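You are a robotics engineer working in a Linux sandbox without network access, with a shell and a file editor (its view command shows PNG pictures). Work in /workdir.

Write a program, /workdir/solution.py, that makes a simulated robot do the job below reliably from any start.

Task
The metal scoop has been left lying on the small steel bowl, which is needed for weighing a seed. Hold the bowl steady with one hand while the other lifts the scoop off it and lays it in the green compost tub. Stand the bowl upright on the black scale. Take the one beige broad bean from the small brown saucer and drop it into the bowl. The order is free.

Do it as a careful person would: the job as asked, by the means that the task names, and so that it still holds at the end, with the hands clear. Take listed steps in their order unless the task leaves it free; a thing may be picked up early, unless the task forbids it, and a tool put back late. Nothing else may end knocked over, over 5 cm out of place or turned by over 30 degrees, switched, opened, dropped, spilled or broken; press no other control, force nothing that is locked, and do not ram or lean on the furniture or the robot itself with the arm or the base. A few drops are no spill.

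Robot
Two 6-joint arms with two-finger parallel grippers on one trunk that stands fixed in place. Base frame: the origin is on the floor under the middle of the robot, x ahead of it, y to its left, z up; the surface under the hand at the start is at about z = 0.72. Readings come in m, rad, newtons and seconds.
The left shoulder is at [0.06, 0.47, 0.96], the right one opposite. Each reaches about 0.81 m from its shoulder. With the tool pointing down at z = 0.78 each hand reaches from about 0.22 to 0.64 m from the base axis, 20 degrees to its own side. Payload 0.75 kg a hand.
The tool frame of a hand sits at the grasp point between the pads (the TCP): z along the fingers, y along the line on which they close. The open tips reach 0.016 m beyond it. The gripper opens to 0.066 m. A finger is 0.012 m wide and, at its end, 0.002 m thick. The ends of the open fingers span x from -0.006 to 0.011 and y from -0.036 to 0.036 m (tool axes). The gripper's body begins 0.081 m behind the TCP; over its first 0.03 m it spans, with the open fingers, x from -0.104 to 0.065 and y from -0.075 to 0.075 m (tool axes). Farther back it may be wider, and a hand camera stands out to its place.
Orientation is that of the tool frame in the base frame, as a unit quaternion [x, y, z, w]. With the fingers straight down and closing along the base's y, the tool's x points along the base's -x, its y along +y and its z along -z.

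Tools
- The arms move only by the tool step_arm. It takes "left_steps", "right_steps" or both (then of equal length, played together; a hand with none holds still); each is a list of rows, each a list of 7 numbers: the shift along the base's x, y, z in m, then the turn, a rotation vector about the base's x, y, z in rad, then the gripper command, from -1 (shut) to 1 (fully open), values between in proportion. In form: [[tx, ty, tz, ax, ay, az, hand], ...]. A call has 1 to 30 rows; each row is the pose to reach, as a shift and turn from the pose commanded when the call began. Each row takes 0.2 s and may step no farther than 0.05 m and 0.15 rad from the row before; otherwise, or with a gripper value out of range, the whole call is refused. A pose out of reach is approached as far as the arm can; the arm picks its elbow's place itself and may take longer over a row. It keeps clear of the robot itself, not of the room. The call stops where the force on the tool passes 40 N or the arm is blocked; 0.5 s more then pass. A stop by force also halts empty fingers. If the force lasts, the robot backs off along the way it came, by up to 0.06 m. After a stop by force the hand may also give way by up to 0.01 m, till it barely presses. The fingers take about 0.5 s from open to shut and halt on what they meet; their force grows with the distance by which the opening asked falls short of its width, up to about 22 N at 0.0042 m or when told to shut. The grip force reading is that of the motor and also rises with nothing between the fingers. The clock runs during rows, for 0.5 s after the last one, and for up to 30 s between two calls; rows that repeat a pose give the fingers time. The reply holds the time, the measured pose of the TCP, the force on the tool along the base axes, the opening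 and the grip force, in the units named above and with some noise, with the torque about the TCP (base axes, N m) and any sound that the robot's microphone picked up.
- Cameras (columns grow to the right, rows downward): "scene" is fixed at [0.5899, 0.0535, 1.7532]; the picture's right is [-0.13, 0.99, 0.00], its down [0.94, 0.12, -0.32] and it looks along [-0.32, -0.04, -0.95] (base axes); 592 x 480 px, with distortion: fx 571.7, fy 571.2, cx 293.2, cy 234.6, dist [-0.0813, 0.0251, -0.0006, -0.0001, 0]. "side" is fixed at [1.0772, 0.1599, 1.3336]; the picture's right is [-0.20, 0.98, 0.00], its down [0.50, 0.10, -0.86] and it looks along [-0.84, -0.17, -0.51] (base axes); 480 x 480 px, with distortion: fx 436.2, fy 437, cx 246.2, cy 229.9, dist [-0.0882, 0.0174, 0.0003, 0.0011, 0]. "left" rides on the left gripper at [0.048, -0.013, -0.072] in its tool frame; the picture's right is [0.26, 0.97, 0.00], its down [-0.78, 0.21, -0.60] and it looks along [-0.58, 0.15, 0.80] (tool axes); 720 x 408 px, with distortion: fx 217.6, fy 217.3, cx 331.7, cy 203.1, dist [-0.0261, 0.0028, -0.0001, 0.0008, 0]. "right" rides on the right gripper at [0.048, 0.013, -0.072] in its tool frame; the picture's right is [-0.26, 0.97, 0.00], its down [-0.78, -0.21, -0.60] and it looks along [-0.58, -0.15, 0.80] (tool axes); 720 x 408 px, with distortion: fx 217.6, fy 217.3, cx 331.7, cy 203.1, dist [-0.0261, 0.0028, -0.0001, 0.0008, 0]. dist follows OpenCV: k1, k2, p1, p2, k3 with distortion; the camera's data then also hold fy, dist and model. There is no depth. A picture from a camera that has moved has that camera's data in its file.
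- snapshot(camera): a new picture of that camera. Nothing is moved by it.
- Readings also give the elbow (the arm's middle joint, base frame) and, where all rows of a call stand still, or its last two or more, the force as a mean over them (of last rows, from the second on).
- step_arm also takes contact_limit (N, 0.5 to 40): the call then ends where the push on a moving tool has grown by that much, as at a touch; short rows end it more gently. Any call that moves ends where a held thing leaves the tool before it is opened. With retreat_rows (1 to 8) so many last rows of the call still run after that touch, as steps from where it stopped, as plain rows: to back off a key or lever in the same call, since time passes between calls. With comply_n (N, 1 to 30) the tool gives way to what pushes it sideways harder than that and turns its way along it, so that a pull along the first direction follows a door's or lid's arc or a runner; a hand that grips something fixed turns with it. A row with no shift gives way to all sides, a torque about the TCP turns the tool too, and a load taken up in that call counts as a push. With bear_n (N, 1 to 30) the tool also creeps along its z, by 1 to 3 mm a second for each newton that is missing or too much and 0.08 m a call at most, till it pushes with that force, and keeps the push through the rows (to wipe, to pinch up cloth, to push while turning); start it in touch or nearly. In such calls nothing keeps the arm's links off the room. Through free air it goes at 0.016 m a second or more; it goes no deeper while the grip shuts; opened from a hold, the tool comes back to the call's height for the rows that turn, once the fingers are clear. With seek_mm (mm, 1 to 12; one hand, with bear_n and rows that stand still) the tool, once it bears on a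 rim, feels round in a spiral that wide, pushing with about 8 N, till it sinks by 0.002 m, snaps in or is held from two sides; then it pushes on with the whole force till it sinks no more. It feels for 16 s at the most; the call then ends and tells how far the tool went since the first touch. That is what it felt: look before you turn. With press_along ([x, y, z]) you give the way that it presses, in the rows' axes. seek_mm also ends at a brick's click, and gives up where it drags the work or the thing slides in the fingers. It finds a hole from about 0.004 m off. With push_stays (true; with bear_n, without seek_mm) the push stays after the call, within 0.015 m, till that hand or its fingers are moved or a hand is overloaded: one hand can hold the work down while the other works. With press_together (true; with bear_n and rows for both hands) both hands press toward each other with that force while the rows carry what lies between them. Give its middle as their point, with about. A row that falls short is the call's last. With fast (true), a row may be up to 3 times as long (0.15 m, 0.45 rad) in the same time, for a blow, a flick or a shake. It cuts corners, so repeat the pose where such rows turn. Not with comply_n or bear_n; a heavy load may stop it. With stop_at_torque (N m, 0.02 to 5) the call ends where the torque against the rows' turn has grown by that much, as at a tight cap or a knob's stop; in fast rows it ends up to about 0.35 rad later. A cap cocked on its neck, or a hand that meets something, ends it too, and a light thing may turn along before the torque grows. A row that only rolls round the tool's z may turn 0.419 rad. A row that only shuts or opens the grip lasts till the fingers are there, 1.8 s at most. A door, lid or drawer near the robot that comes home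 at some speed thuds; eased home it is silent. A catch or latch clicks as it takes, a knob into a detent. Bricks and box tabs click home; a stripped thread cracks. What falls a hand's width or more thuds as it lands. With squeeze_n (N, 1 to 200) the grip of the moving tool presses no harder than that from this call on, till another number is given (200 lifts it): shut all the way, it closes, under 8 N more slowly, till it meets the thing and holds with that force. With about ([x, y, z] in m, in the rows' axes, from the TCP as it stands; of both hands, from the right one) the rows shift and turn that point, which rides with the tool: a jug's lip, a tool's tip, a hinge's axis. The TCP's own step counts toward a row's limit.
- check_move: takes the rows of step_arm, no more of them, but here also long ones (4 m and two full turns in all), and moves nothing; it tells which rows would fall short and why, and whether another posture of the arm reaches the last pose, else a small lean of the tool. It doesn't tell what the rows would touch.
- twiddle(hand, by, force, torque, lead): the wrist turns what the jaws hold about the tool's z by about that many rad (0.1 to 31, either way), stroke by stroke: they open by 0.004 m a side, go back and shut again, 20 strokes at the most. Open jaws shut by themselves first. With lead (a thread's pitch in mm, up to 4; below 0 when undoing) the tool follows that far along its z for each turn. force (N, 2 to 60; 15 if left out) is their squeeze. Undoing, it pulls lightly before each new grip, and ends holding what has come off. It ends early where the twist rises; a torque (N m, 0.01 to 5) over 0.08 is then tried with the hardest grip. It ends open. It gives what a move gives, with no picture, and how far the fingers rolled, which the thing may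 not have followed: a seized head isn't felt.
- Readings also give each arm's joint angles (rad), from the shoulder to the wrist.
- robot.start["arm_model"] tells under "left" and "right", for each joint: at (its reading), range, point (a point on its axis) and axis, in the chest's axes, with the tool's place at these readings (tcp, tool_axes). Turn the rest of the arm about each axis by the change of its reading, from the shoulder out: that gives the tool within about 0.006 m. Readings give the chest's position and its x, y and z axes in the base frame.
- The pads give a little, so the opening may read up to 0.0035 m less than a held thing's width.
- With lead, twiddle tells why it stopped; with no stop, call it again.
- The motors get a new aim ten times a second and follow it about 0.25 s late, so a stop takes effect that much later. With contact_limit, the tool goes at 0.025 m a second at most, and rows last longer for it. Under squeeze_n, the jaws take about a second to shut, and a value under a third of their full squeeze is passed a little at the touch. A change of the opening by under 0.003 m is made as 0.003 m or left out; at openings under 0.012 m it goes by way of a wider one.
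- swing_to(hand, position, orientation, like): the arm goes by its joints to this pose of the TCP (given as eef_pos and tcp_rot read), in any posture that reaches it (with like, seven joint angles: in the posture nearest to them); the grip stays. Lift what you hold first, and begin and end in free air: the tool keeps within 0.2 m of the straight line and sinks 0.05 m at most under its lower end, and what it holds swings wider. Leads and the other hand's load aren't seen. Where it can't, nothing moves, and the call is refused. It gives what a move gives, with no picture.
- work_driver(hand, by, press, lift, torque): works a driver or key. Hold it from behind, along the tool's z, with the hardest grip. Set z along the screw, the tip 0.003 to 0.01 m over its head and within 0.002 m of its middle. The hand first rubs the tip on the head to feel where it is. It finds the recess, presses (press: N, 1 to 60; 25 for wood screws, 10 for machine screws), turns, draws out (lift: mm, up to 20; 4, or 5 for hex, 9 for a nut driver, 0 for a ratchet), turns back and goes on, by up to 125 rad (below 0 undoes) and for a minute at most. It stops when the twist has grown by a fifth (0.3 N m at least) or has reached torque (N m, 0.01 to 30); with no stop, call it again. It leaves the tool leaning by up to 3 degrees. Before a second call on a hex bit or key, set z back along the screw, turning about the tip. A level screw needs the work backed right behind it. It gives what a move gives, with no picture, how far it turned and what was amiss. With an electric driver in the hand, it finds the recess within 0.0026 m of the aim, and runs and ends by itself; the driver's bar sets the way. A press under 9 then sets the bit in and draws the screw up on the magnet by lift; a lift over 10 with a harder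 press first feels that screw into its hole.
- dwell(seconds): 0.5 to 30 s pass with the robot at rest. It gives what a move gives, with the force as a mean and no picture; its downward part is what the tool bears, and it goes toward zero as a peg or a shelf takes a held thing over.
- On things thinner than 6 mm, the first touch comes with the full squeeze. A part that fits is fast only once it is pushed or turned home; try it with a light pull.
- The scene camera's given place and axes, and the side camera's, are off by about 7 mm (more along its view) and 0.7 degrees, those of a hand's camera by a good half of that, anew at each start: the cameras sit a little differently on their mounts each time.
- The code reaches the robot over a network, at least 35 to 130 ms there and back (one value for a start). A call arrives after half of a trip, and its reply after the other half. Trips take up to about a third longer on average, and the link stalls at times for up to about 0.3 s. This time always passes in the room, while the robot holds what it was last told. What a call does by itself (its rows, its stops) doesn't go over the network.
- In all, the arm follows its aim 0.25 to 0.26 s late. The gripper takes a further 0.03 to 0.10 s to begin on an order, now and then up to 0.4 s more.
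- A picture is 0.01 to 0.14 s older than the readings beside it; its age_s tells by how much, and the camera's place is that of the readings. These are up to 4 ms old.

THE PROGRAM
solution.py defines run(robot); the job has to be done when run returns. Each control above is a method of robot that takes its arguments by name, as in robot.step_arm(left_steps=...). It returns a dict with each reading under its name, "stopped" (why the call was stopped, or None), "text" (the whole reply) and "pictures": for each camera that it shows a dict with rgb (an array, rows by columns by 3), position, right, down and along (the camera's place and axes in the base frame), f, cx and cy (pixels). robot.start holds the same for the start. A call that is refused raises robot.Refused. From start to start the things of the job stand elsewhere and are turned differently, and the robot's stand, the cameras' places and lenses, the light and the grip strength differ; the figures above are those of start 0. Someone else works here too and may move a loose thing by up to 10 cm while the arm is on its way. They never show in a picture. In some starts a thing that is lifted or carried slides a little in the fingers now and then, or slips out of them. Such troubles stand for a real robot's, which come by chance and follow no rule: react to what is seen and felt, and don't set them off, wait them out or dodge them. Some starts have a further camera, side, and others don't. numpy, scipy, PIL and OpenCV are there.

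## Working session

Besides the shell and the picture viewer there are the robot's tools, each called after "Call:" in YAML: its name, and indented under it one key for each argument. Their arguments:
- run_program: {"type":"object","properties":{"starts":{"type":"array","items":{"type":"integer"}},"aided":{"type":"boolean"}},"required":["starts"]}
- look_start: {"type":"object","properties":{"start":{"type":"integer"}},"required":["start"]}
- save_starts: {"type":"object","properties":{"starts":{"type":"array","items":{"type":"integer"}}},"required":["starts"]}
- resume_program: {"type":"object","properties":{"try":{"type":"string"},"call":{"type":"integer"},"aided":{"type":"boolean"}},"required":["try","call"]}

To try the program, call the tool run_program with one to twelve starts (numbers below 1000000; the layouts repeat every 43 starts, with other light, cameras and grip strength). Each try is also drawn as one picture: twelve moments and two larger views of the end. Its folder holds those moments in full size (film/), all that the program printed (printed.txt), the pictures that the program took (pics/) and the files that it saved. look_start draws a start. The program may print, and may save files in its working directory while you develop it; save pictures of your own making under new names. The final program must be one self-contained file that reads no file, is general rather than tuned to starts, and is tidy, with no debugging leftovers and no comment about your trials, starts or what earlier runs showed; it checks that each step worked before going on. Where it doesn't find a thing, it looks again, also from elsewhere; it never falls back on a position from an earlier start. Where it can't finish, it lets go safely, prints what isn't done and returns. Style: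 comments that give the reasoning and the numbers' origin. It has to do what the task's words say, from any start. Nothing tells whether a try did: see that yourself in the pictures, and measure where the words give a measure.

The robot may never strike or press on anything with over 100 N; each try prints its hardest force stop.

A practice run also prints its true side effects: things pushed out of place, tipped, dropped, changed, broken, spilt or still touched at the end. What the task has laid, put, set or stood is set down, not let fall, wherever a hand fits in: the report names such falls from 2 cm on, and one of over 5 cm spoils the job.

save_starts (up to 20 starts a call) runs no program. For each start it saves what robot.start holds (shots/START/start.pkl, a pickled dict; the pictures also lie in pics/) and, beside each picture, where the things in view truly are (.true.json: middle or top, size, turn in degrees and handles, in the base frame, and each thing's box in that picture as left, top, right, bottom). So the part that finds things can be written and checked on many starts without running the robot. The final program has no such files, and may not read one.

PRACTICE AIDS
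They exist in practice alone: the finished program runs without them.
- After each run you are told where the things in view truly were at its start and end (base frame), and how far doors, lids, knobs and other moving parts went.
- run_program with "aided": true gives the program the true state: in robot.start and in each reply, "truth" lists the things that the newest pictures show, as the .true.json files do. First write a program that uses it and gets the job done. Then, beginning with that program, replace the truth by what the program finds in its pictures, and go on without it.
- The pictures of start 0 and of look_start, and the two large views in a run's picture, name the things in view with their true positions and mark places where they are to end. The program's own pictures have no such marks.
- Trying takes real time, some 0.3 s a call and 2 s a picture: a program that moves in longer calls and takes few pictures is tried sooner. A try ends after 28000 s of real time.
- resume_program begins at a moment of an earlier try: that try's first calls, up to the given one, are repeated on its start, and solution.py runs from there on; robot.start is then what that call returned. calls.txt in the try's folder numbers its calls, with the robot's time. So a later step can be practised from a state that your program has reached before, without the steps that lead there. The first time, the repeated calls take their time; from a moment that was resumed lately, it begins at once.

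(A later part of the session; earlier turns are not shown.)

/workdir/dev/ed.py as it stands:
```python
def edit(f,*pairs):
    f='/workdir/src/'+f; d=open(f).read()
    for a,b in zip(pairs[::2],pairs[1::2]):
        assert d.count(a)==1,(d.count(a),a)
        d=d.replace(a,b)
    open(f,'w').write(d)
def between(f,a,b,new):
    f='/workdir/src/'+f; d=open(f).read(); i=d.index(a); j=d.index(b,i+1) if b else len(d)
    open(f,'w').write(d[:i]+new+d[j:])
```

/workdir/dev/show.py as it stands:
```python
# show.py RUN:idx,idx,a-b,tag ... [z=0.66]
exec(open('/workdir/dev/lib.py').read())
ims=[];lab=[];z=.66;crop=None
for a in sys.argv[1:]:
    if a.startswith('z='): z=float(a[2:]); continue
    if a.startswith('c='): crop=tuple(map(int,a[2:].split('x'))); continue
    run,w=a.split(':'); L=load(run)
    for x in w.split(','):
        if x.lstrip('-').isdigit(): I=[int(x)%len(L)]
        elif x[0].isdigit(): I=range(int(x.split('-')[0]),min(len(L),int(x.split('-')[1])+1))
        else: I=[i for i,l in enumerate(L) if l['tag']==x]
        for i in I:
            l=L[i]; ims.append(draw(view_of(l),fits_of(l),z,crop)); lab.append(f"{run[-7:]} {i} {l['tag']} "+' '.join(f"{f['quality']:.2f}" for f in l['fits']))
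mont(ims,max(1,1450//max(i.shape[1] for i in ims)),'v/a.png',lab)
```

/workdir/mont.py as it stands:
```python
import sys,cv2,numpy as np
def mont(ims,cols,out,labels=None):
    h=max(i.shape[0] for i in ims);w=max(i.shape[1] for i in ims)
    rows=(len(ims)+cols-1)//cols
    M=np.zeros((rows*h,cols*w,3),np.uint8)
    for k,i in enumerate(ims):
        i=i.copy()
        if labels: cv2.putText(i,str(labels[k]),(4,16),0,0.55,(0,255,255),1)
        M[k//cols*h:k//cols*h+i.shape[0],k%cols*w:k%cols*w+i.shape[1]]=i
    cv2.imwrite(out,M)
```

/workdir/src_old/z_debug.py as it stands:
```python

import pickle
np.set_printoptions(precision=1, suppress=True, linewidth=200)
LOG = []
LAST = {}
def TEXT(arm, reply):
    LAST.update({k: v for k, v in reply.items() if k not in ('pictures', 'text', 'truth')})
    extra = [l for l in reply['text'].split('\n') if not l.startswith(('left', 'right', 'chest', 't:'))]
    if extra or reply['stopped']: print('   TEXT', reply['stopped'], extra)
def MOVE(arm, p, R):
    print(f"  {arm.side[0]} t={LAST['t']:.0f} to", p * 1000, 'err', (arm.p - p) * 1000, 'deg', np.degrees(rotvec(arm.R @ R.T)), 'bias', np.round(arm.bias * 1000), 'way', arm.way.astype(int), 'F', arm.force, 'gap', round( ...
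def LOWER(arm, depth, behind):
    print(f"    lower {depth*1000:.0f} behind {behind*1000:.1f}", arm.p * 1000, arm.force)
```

```bash
cd /workdir && cat src/c_shapes.py src/d_view.py
```

```text
# ---------------------------------------------------------------- shapes

class Shape:
    """A thing as convex parts, the uppermost first; a part is (corner points, colour).

    `colour` is what the thing is first sought by and `top` the height at which that shows
    from above. `period` is the turn after which it looks the same (0: any turn). A `floor`
    is a part that is seen through the last one.
    """

    def __init__(self, name, colour, top, period, parts, floor=None, hollow=False):
        self.name, self.colour, self.top, self.period = name, colour, top, period
        self.parts, self.floor, self.hollow = parts + ([floor] if floor else []), floor, hollow
        self.corners = np.vstack([corners for corners, _ in parts])
        self.radius = np.linalg.norm(self.corners[:, :2], axis=1).max()
        self.colours = sorted({colour for _, colour in self.parts})


def oval(a, b, z, count=48):
    t = np.linspace(0, 2 * np.pi, count, endpoint=False)
    return np.column_stack([a * np.cos(t), b * np.sin(t), np.full(count, z)])


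def rounded(length, width, corner, z):
    ring = oval(corner, corner, z, 20) @ about_z(9).T
    return ring + np.sign(ring) * [length / 2 - corner, width / 2 - corner, 0]


def box(xs, ys, zs):
    return np.array([[x, y, z] for x in xs for y in ys for z in zs], float)


def padded(points, margin):
    return (np.asarray(points)[:, None] + unit(box((-1, 1), (-1, 1), (-1, 1))) * margin).reshape(-1, 3)


def trough(stations):
    """The scoop's half-round body, from stations (x, half width, z of the rim)."""
    t = np.linspace(-np.pi / 2, np.pi / 2, 15)
    floors = np.interp([x for x, _, _ in stations], [0.075, 0.11], [-0.0205, -0.0138])
    return np.vstack([np.column_stack([np.full(t.size, x), half * np.sin(t), rim + (floor - rim) * np.cos(t)])
                      for (x, half, rim), floor in zip(stations, floors)])


def rod(stations):
    """A round bar along x, from stations (x, radius, z of its axis)."""
    return np.vstack([oval(r, r, x, 12)[:, [2, 0, 1]] + UP * z for x, r, z in stations])


# The sizes are measured on the things. Each frame stands on the thing's support, but the
# scoop's: that lies at the middle of its length and height, with x toward its mouth.
BOWL_RADIUS, BOWL_HEIGHT, BOWL_FLOOR, BOWL_SLOPE = 0.0545, 0.046, 0.002, 19.0
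SCALE_HEIGHT = 0.018
PAN = np.array([0.018, 0.0, SCALE_HEIGHT])      # the pan's middle, away from the display
TUB_HEIGHT = 0.09
SAUCER_FLOOR = 0.004

TROUGH = trough([(-0.0202, 0.035, 0.0144), (0.015, 0.0369, 0.0153), (0.05, 0.0374, 0.014), (0.075, 0.0362, 0.0087),
                 (0.093, 0.0329, 0.0), (0.104, 0.0208, -0.0095), (0.11, 0.005, -0.0128)])
NECK = rod([(-0.0202, 0.006, 0.0055), (-0.045, 0.006, 0.006)])
HANDLE = rod([(-0.045, 0.006, 0.006), (-0.07, 0.0097, 0.005), (-0.0995, 0.0104, 0.0065),
              (-0.106, 0.0076, 0.007), (-0.109, 0.001, 0.0075)])
# On the bowl the scoop rests with its mouth raised by 9 degrees, rolled by 13 to its left.
ON_BOWL = Place([-0.0095, -0.0023, 0.058], about_z(2) @ turn([0, -np.radians(9), 0]) @ turn([-np.radians(12.7), 0, 0]))
RIM, FLOOR = oval(BOWL_RADIUS, BOWL_RADIUS, BOWL_HEIGHT), oval(0.0385, 0.0385, BOWL_FLOOR)
BEAN_BODY = np.vstack([oval(0.012 * r, 0.0075 * r, z, 24) for r, z in ((0.6, 0.0007), (1, 0.0035), (0.6, 0.0063))])

SCOOP = Shape("scoop", "grey", 0.006, 360, [(part, "grey") for part in (TROUGH, HANDLE, NECK)])
STACK = Shape("bowl with the scoop", "grey", 0.064, 360,
              [(ON_BOWL.of(part), "grey") for part in (TROUGH, HANDLE, NECK)] + [(RIM, "grey")])
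BOWL = Shape("bowl", "grey", BOWL_HEIGHT, 0, [(RIM, "grey")], floor=(FLOOR, "light"))
SCALE = Shape("scale", "grey", SCALE_HEIGHT, 360,
              [(box((-0.1, -0.074), (-0.031, 0.031), (SCALE_HEIGHT,)), "light"),
               (np.vstack([rounded(0.22, 0.17, 0.018, z) for z in (0.004, SCALE_HEIGHT)]), "grey")])
TUB = Shape("tub", "green", TUB_HEIGHT, 180,
            [(np.vstack([rounded(0.24, 0.18, 0.02, TUB_HEIGHT), rounded(0.24, 0.18, 0.02, 0.083),
                         rounded(0.205, 0.145, 0.015, 0.0)]), "green")], hollow=True)
SAUCER = Shape("saucer", "red", 0.021, 0, [(np.vstack([oval(0.0495, 0.0495, 0.02), oval(0.03, 0.03, 0.0)]), "red")])
BEAN = Shape("bean", "beige", 0.0035, 180, [(BEAN_BODY, "beige")])
# Steel on the black scale hardly differs in colour, but the bowl's floor mirrors the roof light.
BOWL_ON_SCALE = Shape("bowl", "light", BOWL_FLOOR, 0, [(RIM, "light")], floor=(FLOOR, "light"))

# A finger in the tool's axes, y from its pad outward, measured in the hand cameras'
# pictures: the outline of its end, then its blade and its root as convex parts.
FINGER_END = np.array([[12.2, 10.35, -4], [8.6, 0.2, 16], [-1.7, 0.06, 16], [-15.5, 3.7, -24]]) / 1000
FINGER_PARTS = [np.array([[9, 0, 16], [-2, 0, 16], [19, 5, -39], [19, 25, -39], [16, 21, -25],
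                          [-16, 21, -25], [-24, 6, -55], [-24, 25, -55]]) / 1000,
                np.vstack([box((-24, 19), (5, 25), (-39,)), box((28,), (6, 25), (-47, -55)),
                           box((-24, 20), (7, 30), (-70,))]) / 1000]
# The rest of the gripper, within its given bounds: the fingers' rail and what stands across it.
HAND_PARTS = [box((-0.028, 0.028), (-0.075, 0.075), (-0.111, -0.081)), box((-0.104, 0.065), (-0.03, 0.03), (-0.2, -0.081))]


def finger(points, gap, side):
    return (points + [0, gap / 2, 0]) * [1, side, 1]


# ---------------------------------------------------------------- seeing

def ramp(value, low, high):
    return np.clip((value - low) / (high - low), 0.0, 1.0)


def search(score, start, spread, rounds, count):
    """Climb a rough score: draw many tries and move the cloud to the best eighth."""
    draws = np.random.default_rng(0)
    mean, cloud = np.array(start, float), np.diag(np.square(spread))
    for _ in range(rounds):
        tries = draws.multivariate_normal(mean, cloud, count)
        tries[0] = mean
        best = tries[np.argsort(-score(tries))[:count // 8]] - mean
        mean, cloud = mean + best.mean(0), 0.3 * cloud + 0.7 * best.T @ best / len(best)
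    return mean


def silhouette(points, eye):
    """The closed outline of a convex part as seen from `eye`, and the outward normals
    of the planes through the eye and its edges."""
    rays = unit(points - eye)
    mid = unit(rays.max(0) + rays.min(0))
    flat = rays @ tool_frame(mid, np.roll(mid, 1) + [0.3, -0.7, 0.1])
    order = cv2.convexHull((flat[:, :2] / flat[:, 2:].clip(0.02) * 1e4).astype(np.float32), returnPoints=False)
    ring = points[np.append(order, order[0])]
    normals = unit(np.cross(ring[:-1] - eye, ring[1:] - eye))
    return ring, normals * -np.sign(normals @ unit(rays.mean(0)))[:, None]


def behind(normals, rays):
    return (rays @ normals.T < 0).all(-1)


class Sighting(Place):
    """A thing's place as fitted to a picture, with the camera's tip that goes with it.

    `quality` is how well the outline's visible share, `sight`, fits the picture.
    """

    def __init__(self, p, R, tip, score, quality, sight):
        super().__init__(p, R)
        self.tip, self.score, self.quality, self.sight = tip, score, quality, sight


class View:
    """A picture with its camera, and what each pixel's colour speaks for."""

    def __init__(self, picture):
        self.rgb = picture["rgb"].astype(np.float32)
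        self.eye = np.array(picture["position"], float)
        self.axes = Rotation.from_matrix([picture["right"], picture["down"], picture["along"]]).as_matrix()
        self.focus = np.array([picture["f"], picture.get("fy", picture["f"])])
        self.centre = np.array([picture["cx"], picture["cy"]])
        self.bend = picture.get("dist", [0.0, 0.0])[:2]     # the other terms make under 0.5 px
        self.seen = np.ones(self.rgb.shape[:2], np.float32)
        # The point about which the camera may be tipped, by how much it is thought to be
        # (rad, about x and y), and how far that and its height may be off.
        self.pivot, self.tip, self.tip_doubt, self.height_doubt = self.eye, np.zeros(2), 0.002, 0.012
        self.colours = self.classify()
        self.blurred = {}

    def classify(self):
        """Grey, green, red and beige from 0 to 1, and lightness, judged against the bench's wood.

        The wood fills much of any picture and takes the same colour cast as the rest.
        In logarithms of colour ratios, steel is 0.3 or more bluer than it, the tub 0.2
        greener and the saucer 0.35 redder.
        """
        rgb = cv2.GaussianBlur(self.rgb, (0, 0), 0.7)
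        r, g, b = np.log(rgb + 15).transpose(2, 0, 1)
        blue, green = b - r, g - r
        wood = (rgb[..., 0] > 90) & (rgb[..., 0] < 245) & (blue < -0.2) & (green < -0.03) & (green > 0.6 * blue)
        tone = [np.median(v[wood]) for v in (blue, green, g)] if wood.mean() > 0.01 else [-0.45, -0.19, 5.0]
        blue, green, light = blue - tone[0], green - tone[1], g - tone[2]
        # Where red is burnt out, wood looks pale and the saucer shows only by its lack of green.
        burnt = ramp(rgb[..., 0], 238, 252) * ramp(rgb[..., 0] - rgb[..., 2], 3, 15)
        leafy = ramp(green - 0.45 * blue, 0.08, 0.18) * (1 - burnt)
        red = np.maximum(ramp(-green, 0.15, 0.35) * ramp(0.45 * blue - green, 0.08, 0.2),
                         burnt * ramp(-green, 0.0, 0.12))
        # Steel that mirrors the bench is brown, but much darker than it.
        grey = np.maximum(ramp(blue, 0.08, 0.3), ramp(-light, 0.65, 1.0)) * (1 - leafy) * (1 - red) * (1 - burnt)
        beige = (1 - red) * ramp(-blue, -0.25, -0.1)
        return {"grey": grey, "green": leafy, "red": red, "beige": beige, "light": 1.5 * light}

    def pixels(self, points):
        local = (points - self.eye) @ self.axes.T
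        flat = local[..., :2] / local[..., 2:].clip(1e-4)
        r2 = (flat ** 2).sum(-1, keepdims=True).clip(0, 6)
        return flat * (1 + self.bend[0] * r2 + self.bend[1] * r2 ** 2) * self.focus + self.centre

    def sample(self, image, points):
        at = self.pixels(points).clip(-9, 2000).astype(np.float32)
        return cv2.remap(image, at[..., 0], at[..., 1], cv2.INTER_LINEAR)

    def hide(self, parts):
        """Leave out what lies behind these convex parts (points in the base frame)."""
        height, width = self.seen.shape
        bent = (np.dstack(np.meshgrid(np.arange(0.5, width, 2), np.arange(0.5, height, 2))) - self.centre) / self.focus
        flat = bent
        for _ in range(4):
            r2 = (flat ** 2).sum(-1, keepdims=True)
            flat = bent / (1 + self.bend[0] * r2 + self.bend[1] * r2 ** 2)
        rays = np.dstack([flat, np.ones(flat.shape[:2])]) @ self.axes
        hidden = np.any([behind(silhouette(part, self.eye)[1], rays) for part in parts], axis=0)
        self.seen *= 1 - cv2.dilate(cv2.resize(hidden.astype(np.float32), (width, height)), np.ones((5, 5)))
        self.blurred = {}

    def layers(self, colours, blur):
        """Red, green, blue, the seen share and the classes of these colours, blurred."""
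        key = (*colours, blur)
        if key not in self.blurred:
            stack = np.dstack([self.rgb, self.seen] + [self.colours[colour] for colour in colours])
            self.blurred[key] = cv2.GaussianBlur(stack.astype(np.float32), (0, 0), blur)
        return self.blurred[key]

    def as_seen(self, points, tip):
        """Where points seem to be if the camera is tipped by `tip` about its pivot."""
        return self.pivot + (points - self.pivot) @ turn([*tip, 0]).T

    def probes(self, shape, place, offset):
        """Pairs of points `offset` pixels inside and outside the outline, and each pair's layer."""
        eye = place.inverse().of(self.eye)
        points, normals, channels, covers = [], [], [], []
        for part in shape.parts:
            ring, planes = silhouette(part[0], eye)
            rays = unit(ring - eye)
            run = np.r_[0, np.cumsum(np.linalg.norm(np.diff(rays, axis=0), axis=1))]
            at = np.arange(0, run[-1], min(shape.radius / np.linalg.norm(eye) / 16, 0.035))
            nearness = np.interp(at, run, 1 / np.linalg.norm(ring - eye, axis=1))
            spots = eye + np.column_stack([np.interp(at, run, rays[:, k]) for k in range(3)]) / nearness[:, None]
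            free = np.ones(len(at), bool)
            for cover in covers:
                free &= behind(cover, spots - eye) == (part is shape.floor)
            points.append(spots[free])
            normals.append(planes[np.searchsorted(run, at, "right") - 1][free])
            channels.append(np.full(free.sum(), 4 + shape.colours.index(part[1])))
            covers.append(planes)
        points, normals = np.vstack(points), np.vstack(normals)
        step = normals * np.linalg.norm(points - eye, axis=1, keepdims=True) * offset / self.focus[0]
        return np.vstack([points - step, points + step]), np.concatenate(channels)

    def agreement(self, layers, points, channels):
        """For each probe: how well it fits (up to 1), and how far it is in sight."""
        inner, outer = np.split(self.sample(layers, points), 2, axis=-2)
        change = inner - outer
        level = (inner[..., :3].sum(-1) + outer[..., :3].sum(-1)) / 6
        contrast = np.linalg.norm(change[..., :3], axis=-1) / (level + 40)
        fit = 0.5 * contrast / (contrast + 0.25) + 0.5 * change[:, np.arange(len(channels)), channels].clip(-1, 1)
        return fit, ramp(np.minimum(inner[..., 3], outer[..., 3]), 0.6, 0.95)

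    def refine(self, shape, place, offsets, anchor=None):
        """Fit a shape's outline to the picture, from coarse to fine, starting at `place`.

        Sought are the thing's place and turn and how the camera is tipped. The thing is
        expected at the height of `place`, give or take the camera's doubt, and within
        about 2 cm of `anchor`: that keeps a half-seen outline from sliding along itself.
        """
        state = np.r_[self.as_seen(place.p, self.tip), 0.0, self.tip]
        pixel = np.linalg.norm(place.p - self.eye) / self.focus[0]

        def poses(tries):
            tipped = turn(np.column_stack([tries[:, 4:], np.zeros(len(tries))]))
            level = self.pivot + np.einsum("nji,nj->ni", tipped, tries[:, :3] - self.pivot)
            return level, tipped @ turn(tries[:, 3:4] * UP) @ place.R

        def score(tries):
            level, axes = poses(tries)
            fit, sight = self.agreement(layers, tries[:, None, :3] + points @ axes.transpose(0, 2, 1), channels)
            doubt = ((level[:, 2] - place.p[2]) / self.height_doubt) ** 2
            doubt += (((tries[:, 4:] - self.tip) / self.tip_doubt) ** 2).sum(1)
            if anchor is not None:
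                doubt += (((level - anchor)[:, :2] / 0.02) ** 2).sum(1)
            # A hidden probe counts as a middling one, so that nothing is gained by hiding.
            return (fit * sight + 0.3 * (1 - sight)).mean(1) - 0.015 * doubt

        for offset in offsets:
            layers = self.layers(shape.colours, 0.5 * offset)
            points, channels = self.probes(shape, Place(state[:3], poses(state[None])[1][0]), offset)
            slack = 1.3 * offset * pixel
            swing = slack / shape.radius
            spread = [slack, slack, min(2 * slack, self.height_doubt), swing if shape.period else 1e-6,
                      *[min(1.5 * swing, self.tip_doubt)] * 2]
            state = search(score, state, spread, 7, 160)
        level, axes = poses(state[None])
        fit, sight = self.agreement(layers, state[None, None, :3] + points @ axes.transpose(0, 2, 1), channels)
        return Sighting(level[0], turn(state[3] * UP) @ place.R, state[4:], score(state[None])[0],
                        (fit * sight).sum() / (sight.sum() + 1), sight.mean())

    def candidates(self, shape, near, reach, count=3):
        """Likely places within `reach` of `near`: the shape's plan is slid and turned over
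        the picture as it would look from straight above."""
        cell = min(0.004, shape.radius / 8)
        half, band = int(shape.radius / cell) + 5, 3
        steps = np.arange(-int(reach / cell) - half, int(reach / cell) + half + 1) * cell
        xs, ys = np.meshgrid(near[0] + steps, near[1] + steps)
        plane = self.as_seen(np.dstack([xs, ys, np.full(xs.shape, near[2] + shape.top)]), self.tip)
        layers = self.sample(self.layers([shape.colour], 1.0), plane)
        plan = ((layers[..., 4] - (0.0 if shape.colour == "light" else 0.5)) * layers[..., 3]).astype(np.float32)
        yaws = np.arange(0, shape.period, np.degrees(2.5 * cell / shape.radius)) if shape.period else [0.0]
        disc = cv2.getStructuringElement(cv2.MORPH_ELLIPSE, (2 * band + 1,) * 2)
        matches = []
        for yaw in yaws:
            body = np.zeros((2 * half + 1,) * 2, np.uint8)
            for corners, colour in [shape.floor] if shape.top == BOWL_FLOOR else shape.parts:
                spots = (corners @ about_z(yaw).T)[:, :2] / cell + half
                cv2.fillConvexPoly(body, cv2.convexHull(np.round(spots * 8).astype(np.int32)), 1, shift=3)
            around = cv2.dilate(body, disc) - body
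            if shape.hollow:
                around += cv2.erode(body, disc, iterations=4)
                body -= cv2.erode(body, disc)
            stencil = body / body.sum() - around / around.sum()
            matches.append(cv2.matchTemplate(plan, stencil.astype(np.float32), cv2.TM_CCORR))
        matches = np.array(matches)
        xs, ys = xs[half:-half, half:-half], ys[half:-half, half:-half]
        matches[:, (np.hypot(xs - near[0], ys - near[1]) > reach) | (xs < FREE_X[0]) | (xs > FREE_X[1])] = -9
        places = []
        for _ in range(count):
            k, i, j = np.unravel_index(matches.argmax(), matches.shape)
            places.append(Place([xs[i, j], ys[i, j], near[2]], about_z(yaws[k])))
            alike = np.abs(wrap(np.array(yaws) - yaws[k], shape.period or 360)) < 25
            matches[alike[:, None, None] & (np.hypot(xs - xs[i, j], ys - ys[i, j]) < 0.4 * shape.radius)] = -9
        return places

    def best(self, shape, starts, anchor=None):
        """The best fit from these starts. A large outline is also tried from far off."""
        size = shape.radius * self.focus[0] / np.linalg.norm(starts[0].p - self.eye)
        ladders = [(12.0, 6.0, 3.0, 1.5), (6.0, 3.0, 1.5)] if size > 60 else [(3.0, 1.5)] if size > 12 else [(1.5, 1.0)]
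        fits = [self.refine(shape, start, offsets, anchor) for start in starts for offsets in ladders]
        return max(fits, key=lambda fit: fit.score)

    def find(self, shape, guess, reach):
        """The best place for a shape within `reach` of a guess, at the guess's height."""
        starts = self.candidates(shape, guess.p, reach)
        return self.best(shape, starts + [guess, Place(starts[0].p, guess.R)])

    def settle(self, sighting):
        """Take this picture's tip and heights as known from a larger thing in it."""
        self.tip, self.tip_doubt, self.height_doubt = sighting.tip, 0.002, 0.001
```

```bash
cd /workdir && cat src/e_hand.py src/f_job.py
```

```text
# ---------------------------------------------------------------- a hand with its camera

LOOKING = leaning(0, 0, 180)    # straight down with the camera behind, so that it looks ahead
REACH = 0.585                   # from shoulder to wrist: 2 cm short of the stretched arm
CLEAR = 0.89                    # with the TCP this high, the hand passes over tub and crates


class Hand(Arm):
    """An arm with the camera on its gripper.

    The hand truly lies up to 2 cm and 6 degrees off its reading, and the camera some
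    millimetres off its given place. So the camera's place is found from the fingertips in
    its pictures, and the hand is only ever aimed by what its own camera has seen nearby.
    """

    def __init__(self, robot, side):
        super().__init__(robot, side)
        self.sign = 1 if side == "left" else -1
        self.shift, self.records = np.zeros(3), []      # the camera's error, in the tool's axes
        self.tip = np.zeros(2)                          # how far the reading is tipped (rad)
        self.load, self.hold = None, None               # the held shape and its place in the hand
        self.calibrate(robot.start["pictures"][side])

    def calibrate(self, picture):
        """Fit the camera's place to the outline of the fingers' ends in the last pictures.

        The black fingers show only against the bench, so several backgrounds are needed.
        """
        view = View(picture)
        view.eye, view.axes = self.pose.inverse().of(view.eye), view.axes @ self.pose.R
        spots, normals = [], []
        for side in (1, -1):
            corners = finger(FINGER_END, self.gap, side)
            for a, b, count in zip(corners, corners[1:], (10, 6, 12)):
                spots.append(a + (b - a) * np.linspace(0.12, 0.88, count)[:, None])
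                normals.append(side * np.cross(unit(spots[-1] - view.eye), unit(b - a)))
        spots = np.vstack(spots)
        pixel = unit(np.vstack(normals)) * np.linalg.norm(spots - view.eye, axis=1, keepdims=True) / view.focus[0]
        self.records = self.records[-7:] + [(view, spots, pixel)]

        def score(shifts):
            total = 0.0
            for (view, spots, pixel), grey in zip(self.records, greys):
                inside, outside = (view.sample(grey, spots + way * offset * pixel - shifts[:, None]) for way in (-1, 1))
                total = total + np.tanh((outside - inside) / (inside + outside + 30) * 3).mean(1)
            return total / len(greys)

        self.shift = np.zeros(3)
        for offset, spread, count in ((8.0, 0.007, 600), (3.0, 0.002, 200), (1.2, 0.0007, 120)):
            greys = [cv2.GaussianBlur(view.rgb.mean(2), (0, 0), 0.55 * offset) for view, _, _ in self.records]
            self.shift = search(score, self.shift, [spread] * 3, 6, count)
        CALIB(self, score)

    def fingers(self):
        return [self.pose.of(finger(part, self.gap, side)) for part in FINGER_PARTS for side in (1, -1)]

    def carried(self):
        return [padded((self.pose @ self.hold).of(corners), 0.004) for corners, _ in self.load.parts] if self.load else []

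    def bulk(self):
        """Convex parts that enclose the whole arm, as others see it; its links are 8 cm thick."""
        wrist = self.pose.back(0.2).p
        links = [padded([wrist, self.elbow], 0.06), padded([self.elbow, self.shoulder], 0.06)]
        return self.fingers() + [padded(self.pose.of(part), 0.01) for part in HAND_PARTS] + links + self.carried()

    def look(self, past_load=True):
        """A new picture, with the fingers and, if need be, the load left out."""
        picture = self.robot.snapshot(camera=self.side)["pictures"][self.side]
        if self.gap > 0.012 and not self.load:
            self.calibrate(picture)
        view = View(picture)
        view.eye = view.eye + self.pose.R @ self.shift
        view.pivot, view.tip, view.tip_doubt = self.pose.p, self.tip, 0.06
        view.hide(self.fingers() + (self.carried() if past_load else []))
        LOOK(self, picture, view)
        return view

    def check_hold(self):
        """Measure how the load sits in the fingers; it may have slid or swung about them."""
        view = self.look(past_load=False)
        view.tip, view.tip_doubt, view.height_doubt = np.zeros(2), 0.15, 0.005
        thought = self.pose @ self.hold
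        found = view.best(self.load, [thought], thought.p)
        FOUND(self.load, found)
        if found.quality > 0.35:
            self.hold = self.pose.inverse() @ Place(view.as_seen(found.p, found.tip), turn([*found.tip, 0]) @ found.R)

    def as_read(self, pose):
        """What the readings are to be when the hand truly has this pose."""
        return Place(pose.p, turn([*self.tip, 0]) @ pose.R)

    def nearest(self, pose):
        """The pose, drawn toward the shoulder until the arm gets there."""
        inward = unit((self.shoulder - pose.p) * [1, 1, 0])
        for distance in np.arange(0, 0.4, 0.02):
            near = pose.moved(inward * distance)
            if np.linalg.norm(near.back(0.2).p - self.shoulder) < REACH and self.line(near):
                return near
        raise Trouble(f"the {self.side} hand does not get near {np.round(pose.p, 2)}")

    def withdraw(self):
        """Out along the fingers and up, to above everything on the bench."""
        if self.pose.p[2] < CLEAR - 0.01:
            self.go(self.pose.back(0.04), 0.06)
            self.go(self.nearest(self.pose.moved(UP * max(CLEAR - self.pose.p[2], 0.0))))

    def park(self):
        """To the hand's own side, out of the other arm's and the fixed cameras' way."""
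        self.withdraw()
        self.opening = OPEN
        self.go(Place([0.29, 0.35 * self.sign, 1.05], LOOKING), 0.25)


# ---------------------------------------------------------------- the job

SURE = 0.4      # a true outline fits with 0.45 to 0.8, a chance one with 0.35 at most


def pinch(rim, outward, slope, lean, depth):
    """The pose in which the fingertips are `depth` along the fingers beyond a wall's rim."""
    R = astride(outward, slope, lean)
    return Place(rim + R[:, 2] * depth - R @ TIPS, R)


class Job:
    def __init__(self, robot):
        self.robot = robot
        self.left, self.right = Hand(robot, "left"), Hand(robot, "right")
        self.fixed = [camera for camera in ("scene", "side") if camera in robot.start["pictures"]]
        self.places = {}        # where each thing was last seen

    # ------------------------------------------------------------ finding things

    def overview(self, camera):
        picture = self.robot.snapshot(camera=camera)["pictures"][camera]
        view = View(picture)
        view.hide(self.left.bulk() + self.right.bulk())
        LOOK(camera, picture, view)
        return view

    def hints(self, hand, shape, height):
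        """Places to look at: the last known one, what the fixed cameras show, then all along the bench."""
        if shape.name in self.places:
            yield Place([*self.places[shape.name].p[:2], height], self.places[shape.name].R)
        for camera in self.fixed:
            found = self.overview(camera).find(shape, Place([0.38, 0.12 * hand.sign, height], np.eye(3)), 0.42)
            FOUND(shape, found)
            yield Place([*found.p[:2], height], found.R)
        for y in (0.1, 0.3, -0.1):
            yield Place([0.38, y * hand.sign, height], np.eye(3))

    def locate(self, hand, shape, height=BENCH):
        """Find a thing with a hand's camera, from 30 cm above the bench."""
        for hint in self.hints(hand, shape, height):
            hand.withdraw()
            if hand.load:
                outlook = Place(hint.p - 0.22 * hand.pose.R[:, 2], hand.pose.R)
            else:
                hand.opening = OPEN
                outlook = Place([hint.p[0] - 0.05, hint.p[1], 1.02], LOOKING)
            hand.go(hand.nearest(outlook), 0.2)
            found = hand.look().find(shape, hint, 0.18)
            FOUND(shape, found)
            if found.quality > SURE and found.sight > 0.5:
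                return self.note(hand, shape, found)
        raise Trouble(f"the {shape.name} is not to be seen")

    def note(self, hand, shape, found):
        hand.tip, self.places[shape.name] = found.tip, found
        return found

    def follow(self, hand, shape, view, slack, least=SURE):
        """A thing's place in a new picture; it has to lie within `slack` of where it was."""
        last = self.places[shape.name]
        others = view.candidates(shape, last.p, slack, 2) if slack > 0.02 else []
        found = view.best(shape, [last] + [Place(other.p, last.R) for other in others], last.p)
        FOUND(shape, found)
        if found.quality < least or np.linalg.norm((found.p - last.p)[:2]) > slack:
            raise Trouble(f"the {shape.name} is not where it was")
        return self.note(hand, shape, found)

    def close_in(self, hand, grasp, see, stages):
        """Go toward the pose `grasp()` in stages, looking anew at each. Returns that pose."""
        for distance in stages:
            hand.go(hand.as_read(grasp()).back(distance), max(0.04, 1.2 * distance))
            see(hand.look(), 0.045 if distance > 0.1 else 0.02)
        return hand.as_read(grasp())

    # ------------------------------------------------------------ the bowl and the scoop

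    def near_side(self):
        """The level way across the scoop that points toward the robot."""
        across = heading(self.places[STACK.name].yaw + 90)
        return across if across[0] < 0 else -across

    def hold_bowl(self):
        """Pinch the rim where the scoop leaves it free, on the robot's side."""
        hand = self.right

        def grasp():
            # The lean keeps the gripper 2.5 cm from the left one. The fingers stand 1 mm
            # outward, since the inner one has only 2 cm between the wall and the scoop.
            rim = self.places[STACK.name].p + self.near_side() * BOWL_RADIUS + UP * BOWL_HEIGHT
            return pinch(rim, self.near_side(), BOWL_SLOPE, 8, 0.013)

        self.locate(hand, STACK)
        hand.opening = 0.015
        pose = self.close_in(hand, grasp, lambda view, slack: self.follow(hand, STACK, view, slack), (0.12, 0.06, 0.024))
        hand.go(pose, 0.03, learn=False)
        STEP('bowl0', hand)
        hand.grip(0)
        STEP('bowlheld', hand)
        if hand.gap < 0.0004:
            raise Trouble("the fingers shut beside the bowl's rim")
        hand.load, hand.hold = BOWL, pose.inverse() @ hand.as_read(self.places[STACK.name])

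    def take_scoop(self):
        hand = self.left

        def grasp():
            scoop = self.places[STACK.name] @ ON_BOWL
            far = -self.near_side()
            rim = scoop.of([0.012, 0.0369 * np.sign(far @ scoop.R[:, 1]), 0.0153])
            return pinch(rim, far, 5, 32, 0.017)

        hand.opening = 0.022
        pose = self.close_in(hand, grasp, lambda view, slack: self.follow(hand, STACK, view, slack, 0.3), (0.14, 0.07, 0.03))
        PROBE(hand, pose)
        hand.go(pose, 0.03, learn=False)
        STEP('scoop0', hand)
        hand.grip(0)
        if hand.gap < 0.0004:
            raise Trouble("the fingers shut beside the scoop's wall")
        hand.load, hand.hold = SCOOP, pose.inverse() @ hand.as_read(self.places[STACK.name] @ ON_BOWL)
        STEP('scoopheld', hand)
        hand.go(pose.moved([0.005, 0.005, 0.04]), 0.04)
        STEP('scooplift', hand)
        hand.go(pose.moved([0.015, 0.05, 0.085]), 0.08)
        hand.check_hold()
        STEP('scooplift2', hand)

    def lay_scoop(self):
        hand = self.left

        def over_tub(azimuth, lowest):
            """The hand's pose with the scoop's plan in the middle of the tub's."""
            tub = self.places[TUB.name]
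            R = about_z(tub.yaw + azimuth) @ turn([0, -np.radians(15), 0]) @ turn([-np.radians(12.7), 0, 0])
            plan = SCOOP.corners @ R.T @ tub.R
            middle = (plan.max(0) + plan.min(0)) / 2
            scoop = Place(tub.of([-middle[0], -middle[1], lowest - plan[:, 2].min()]), R)
            return hand.as_read(scoop @ hand.hold.inverse())

        azimuth = min((30, -30, 150, -150), key=lambda a: abs(wrap(self.places[TUB.name].yaw + a - 60)))
        above = over_tub(azimuth, TUB_HEIGHT + 0.03)
        scoop = hand.pose @ hand.hold
        hand.go(hand.pose.moved((above @ hand.hold).p - scoop.p), 0.12)
        STEP('nearTub', hand)
        hand.go(above, 0.1)
        hand.check_hold()
        self.follow(hand, TUB, hand.look(), 0.045)
        hand.go(over_tub(azimuth, TUB_HEIGHT + 0.008), 0.05)
        self.follow(hand, TUB, hand.look(), 0.02)
        pose = over_tub(azimuth, 0.045)
        hand.go(pose, 0.05, learn=False)
        STEP('intub0', hand)
        if not hand.lower(pose, 0.05):
            raise Trouble("the scoop meets nothing in the tub")
        STEP('intub', hand)
        hand.grip(0.02)
        hand.load = None
        STEP('released', hand)
        self.locate(hand, TUB)
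        hand.park()

    def stand_bowl(self):
        hand = self.right
        STEP('bowlheld2', hand)
        hand.go(hand.pose.moved(UP * 0.04), 0.04)
        hand.check_hold()
        STEP('bowllift', hand)
        turned = about_z((hand.pose @ hand.hold).yaw - 50)

        def over_pan(height):
            bowl = Place(self.places[SCALE.name].of(PAN + UP * height), turned)
            return hand.as_read(bowl @ hand.hold.inverse())

        # From 5 cm short of the pan the camera sees the display and a corner past the bowl.
        pose = over_pan(0.04)
        hand.go(pose.moved(pose.R[:, 0] * [0.05, 0.05, 0]), 0.1)
        self.follow(hand, SCALE, hand.look(), 0.045)
        hand.go(over_pan(0.025), 0.06)
        pose = over_pan(0.01)
        hand.go(pose, 0.04)
        STEP('overpan', hand)
        if not hand.lower(pose, 0.03):
            raise Trouble("the bowl meets nothing over the scale")
        self.places[BOWL.name] = Place((hand.pose @ hand.hold).p, np.eye(3))
        STEP('onscale', hand)
        hand.grip(0.018)
        hand.load = None
        STEP('stood', hand)
        self.locate(hand, BOWL_ON_SCALE, BENCH + SCALE_HEIGHT)

    # ------------------------------------------------------------ the bean

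    def see_bean(self, view, slack):
        saucer = self.follow(self.right, SAUCER, view, slack)
        view.settle(saucer)
        found = view.find(BEAN, saucer.moved(UP * SAUCER_FLOOR), 0.035)
        FOUND(BEAN, found)
        if found.quality < SURE:
            raise Trouble("the bean is not to be seen in the saucer")
        self.places[BEAN.name] = found

    def take_bean(self):
        hand = self.right
        self.locate(hand, SAUCER)
        hand.opening = 0.026
        saucer = self.places[SAUCER.name]
        self.places[BEAN.name] = Place(saucer.p + UP * SAUCER_FLOOR, about_z(90))

        def grasp_with(skew, along, across):
            bean = self.places[BEAN.name]
            side = -90 + wrap(bean.yaw + 90, 180) + skew
            R = leaning(0, 0, side) @ turn(np.radians([across, along, 0]))
            return Place(bean.p - R @ TIPS, R)

        for posture in ((0, 0, 0), (30, -15, 4), (30, -20, 8), (0, 0, 14)):
            clear = hand.clear_at(hand.as_read(grasp_with(*posture)).moved([-0.012, 0, 0]))
            print('posture', posture, clear, grasp_with(*posture).R[:, 2] * 100)
            if clear:
                break
        pose = self.close_in(hand, lambda: grasp_with(*posture), self.see_bean, (0.12, 0.05, 0.018))
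        pose = pose.moved(UP * 0.006)
        hand.go(pose, 0.03)
        if not hand.lower(pose, 0.015):
            raise Trouble("the fingers meet nothing by the bean")
        STEP('bean0', hand)
        hand.grip(0, 10)
        STEP('beanheld', hand)
        hand.go(hand.pose.moved(UP * 0.03), 0.04)
        if hand.gap < 0.005:
            raise Trouble("the fingers missed the bean")
        hand.load, hand.hold = BEAN, Place(TIPS, np.diag([1.0, -1.0, -1.0]))
        STEP('beanlift', hand)

    def drop_bean(self):
        hand = self.right
        R = leaning(0, 0, -90)

        def grasp():
            return Place(self.places[BOWL.name].p + UP * (BOWL_FLOOR + 0.016) - R @ TIPS, R)

        hand.go(Place([*hand.pose.p[:2], 0.84], hand.pose.R), 0.1)
        pose = self.close_in(hand, grasp, lambda view, slack: self.follow(hand, BOWL_ON_SCALE, view, slack, 0.25), (0.105, 0.04))
        hand.go(pose, 0.04)
        STEP('inbowl', hand)
        hand.grip(hand.gap + 0.012)
        hand.load = None
        hand.go(pose.back(0.08), 0.08)
        view = hand.look()
        bowl = self.follow(hand, BOWL_ON_SCALE, view, 0.02, 0.25)
        view.settle(bowl)
        FOUND(BEAN, view.find(BEAN, bowl.moved(UP * BOWL_FLOOR), 0.035))
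        hand.park()

    def do(self):
        self.right.park()
        self.left.park()
        self.locate(self.left, TUB)
        self.left.park()
        self.locate(self.right, SCALE)
        self.hold_bowl()
        self.take_scoop()
        self.lay_scoop()
        self.stand_bowl()
        self.take_bean()
        self.drop_bean()


def run(robot):
    job = Job(robot)
    BEGIN(job)
    try:
        job.do()
    except (Trouble, robot.Refused) as trouble:
        print('TROUBLE', trouble)
    finally:
        END(job)
```

```bash
cd /workdir && cat src/z_debug.py ed.py lib.py show.py; ls runs | tail -20
```

```text
import pickle, time
np.set_printoptions(precision=1, suppress=True, linewidth=220)
LOG, LAST, TRUE, LEARNT, JOB, OUT = [], {}, {}, [], [], []
_print = print
def say(*a):
    OUT.append(' '.join(str(x) for x in a))
def _truth(reply):
    t = reply.get('truth')
    if t: TRUE.update({x['name']: x for x in (t['things'] if isinstance(t, dict) else t)})
def BEGIN(job):
    JOB.append(job); robot = job.robot; snap = robot.snapshot; _truth(robot.start)
    LAST.update({k: v for k, v in robot.start.items() if k not in ('pictures', 'text', 'truth')})
    class R:
        def __getattr__(s, k): return getattr(robot, k)
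        def snapshot(s, camera):
            r = snap(camera=camera); _truth(r); LAST['t'] = r.get('t', LAST['t']); return r
    job.robot = job.left.robot = job.right.robot = R()
def END(job):
    for l in LOG: l['pic'] = dict(l['pic'], rgb=cv2.imencode('.png', l['pic']['rgb'])[1])
    pickle.dump(dict(log=LOG, learnt=LEARNT), open('log.pkl', 'wb'))
    open('out.txt', 'w').write('\n'.join(OUT) + '\n')
def TEXT(arm, reply):
    LAST.update({k: v for k, v in reply.items() if k not in ('pictures', 'text', 'truth')})
    extra = [l for l in reply['text'].split('\n') if not l.startswith(('left', 'right', 'chest', 't:'))]
    if extra or reply['stopped']: say('   TEXT', reply['stopped'], extra)
def LEARN(arm, q, terms):
    LEARNT.append(dict(side=arm.side, q=q, got=arm.q.copy(), terms=terms, lag=(terms * arm.lag).sum(1) + q - arm.q, model=arm.lag.copy(), stops=arm.doubt[:, 0, 0].copy()))
def MOVE(arm, pose):
    say(f"  {arm.side[0]} t={LAST['t']:.0f} to", pose.p * 1000, 'err', (arm.pose.p - pose.p) * 1000, 'deg', np.degrees(rotvec(arm.pose.R @ pose.R.T)), 'way', arm.way.astype(int), 'q', np.round(arm.q, 2).tolist(), 'Fz', LAST[arm.side + '_force'][2], 'gap', round(arm.gap * 1000, 1))
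def LOWER(arm, depth, behind):
    OUT[-1] += ('\n    lower' if depth < 0.0021 else '') + f" {depth*1000:.0f}:{behind*1000:.1f}/{LAST[arm.side + '_force'][2]:.0f}"
def CALIB(hand, score):
    hand.cq = score(hand.shift[None])[0]
def LOOK(hand, picture, view, tag='look'):
    e = dict(tag=tag, cam=hand if isinstance(hand, str) else hand.side, pic=picture, read=dict(LAST), truth=dict(TRUE), fits=[],
             state=dict(eye=view.eye, pivot=view.pivot, tip=view.tip, tip_doubt=view.tip_doubt, seen=np.packbits(view.seen > .5)))
    if not isinstance(hand, str): e.update(hold=hand.hold and (hand.hold.p, hand.hold.R), shift=hand.shift, pose=(hand.pose.p, hand.pose.R))
    LOG.append(e)
    say(f" [{len(LOG)-1}] {tag} {e['cam']}" + ('' if isinstance(hand, str) else f" shift {hand.shift*1000} cq {hand.cq:.2f}"))
NAMES = {'bowl with the scoop': 'weighing dish', 'bowl': 'weighing dish', 'scoop': 'compost scoop', 'scale': 'seed scale', 'tub': 'compost tub', 'saucer': 'bean saucer', 'bean': 'broad bean seed'}
def FOUND(shape, f):
    name = [k for k, v in globals().items() if v is shape][0]
    LOG[-1]['fits'].append(dict(shape=name, p=f.p, R=f.R, tip=f.tip, quality=f.quality, sight=f.sight))
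    t = TRUE.get(NAMES[shape.name]); o = ''
    if t: o = f"off {(f.p - [*t['centre'][:2], t['foot_top_z'][0]]) * 1000} trueyaw {t['yaw']}"
    say(f"     {name} {f.p*1000} yaw {f.yaw:.0f} tip {np.degrees(f.tip)} q {f.quality:.2f} s {f.sight:.2f} {o}")
def STEP(tag, hand):
    if not TRUE: return say(' STEP', tag, 'gap', hand.gap)
    picture = hand.robot.snapshot(camera=hand.side)['pictures'][hand.side]
    view = View(picture); view.eye = view.eye + hand.pose.R @ hand.shift; view.pivot, view.tip, view.tip_doubt = hand.pose.p, hand.tip, 0.06; view.hide(hand.fingers())
    LOOK(hand, picture, view, tag); o = f'     gap {hand.gap*1000:.1f}'
    for n in ('weighing dish', 'compost scoop', 'broad bean seed'):
        t = TRUE[n]; o += f" | {n.split()[1]} {np.array(t['centre'])*1000} y{t['yaw']:.0f} t{t['tilt']}"
    if hand.load:
        pl = hand.pose @ hand.hold; o += f" | thought {pl.p*1000} y{pl.yaw:.0f} pitch {np.degrees(np.arcsin((turn([*-hand.tip,0])@pl.R)[2,0])):.0f}"
    say(o)
def PROBE(hand, pose):
    if TRUE: say(' probe', [[int(hand.clear_at(pose.moved(np.array(w) * d))) for d in (0, .01, .02, .03, .04)] for w in ([0, -1, 0], [-1, 0, 0])])
003_start0
004_start2
005_start7
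006_start1
006_start11
006_start12
006_start18
006_start20
006_start25
006_start27
006_start28
006_start29
006_start4
007_start25
008_start0
009_start0
010_start1
010_start12
010_start25cat: ed.py: No such file or directory
cat: lib.py: No such file or directory
cat: show.py: No such file or directory
```

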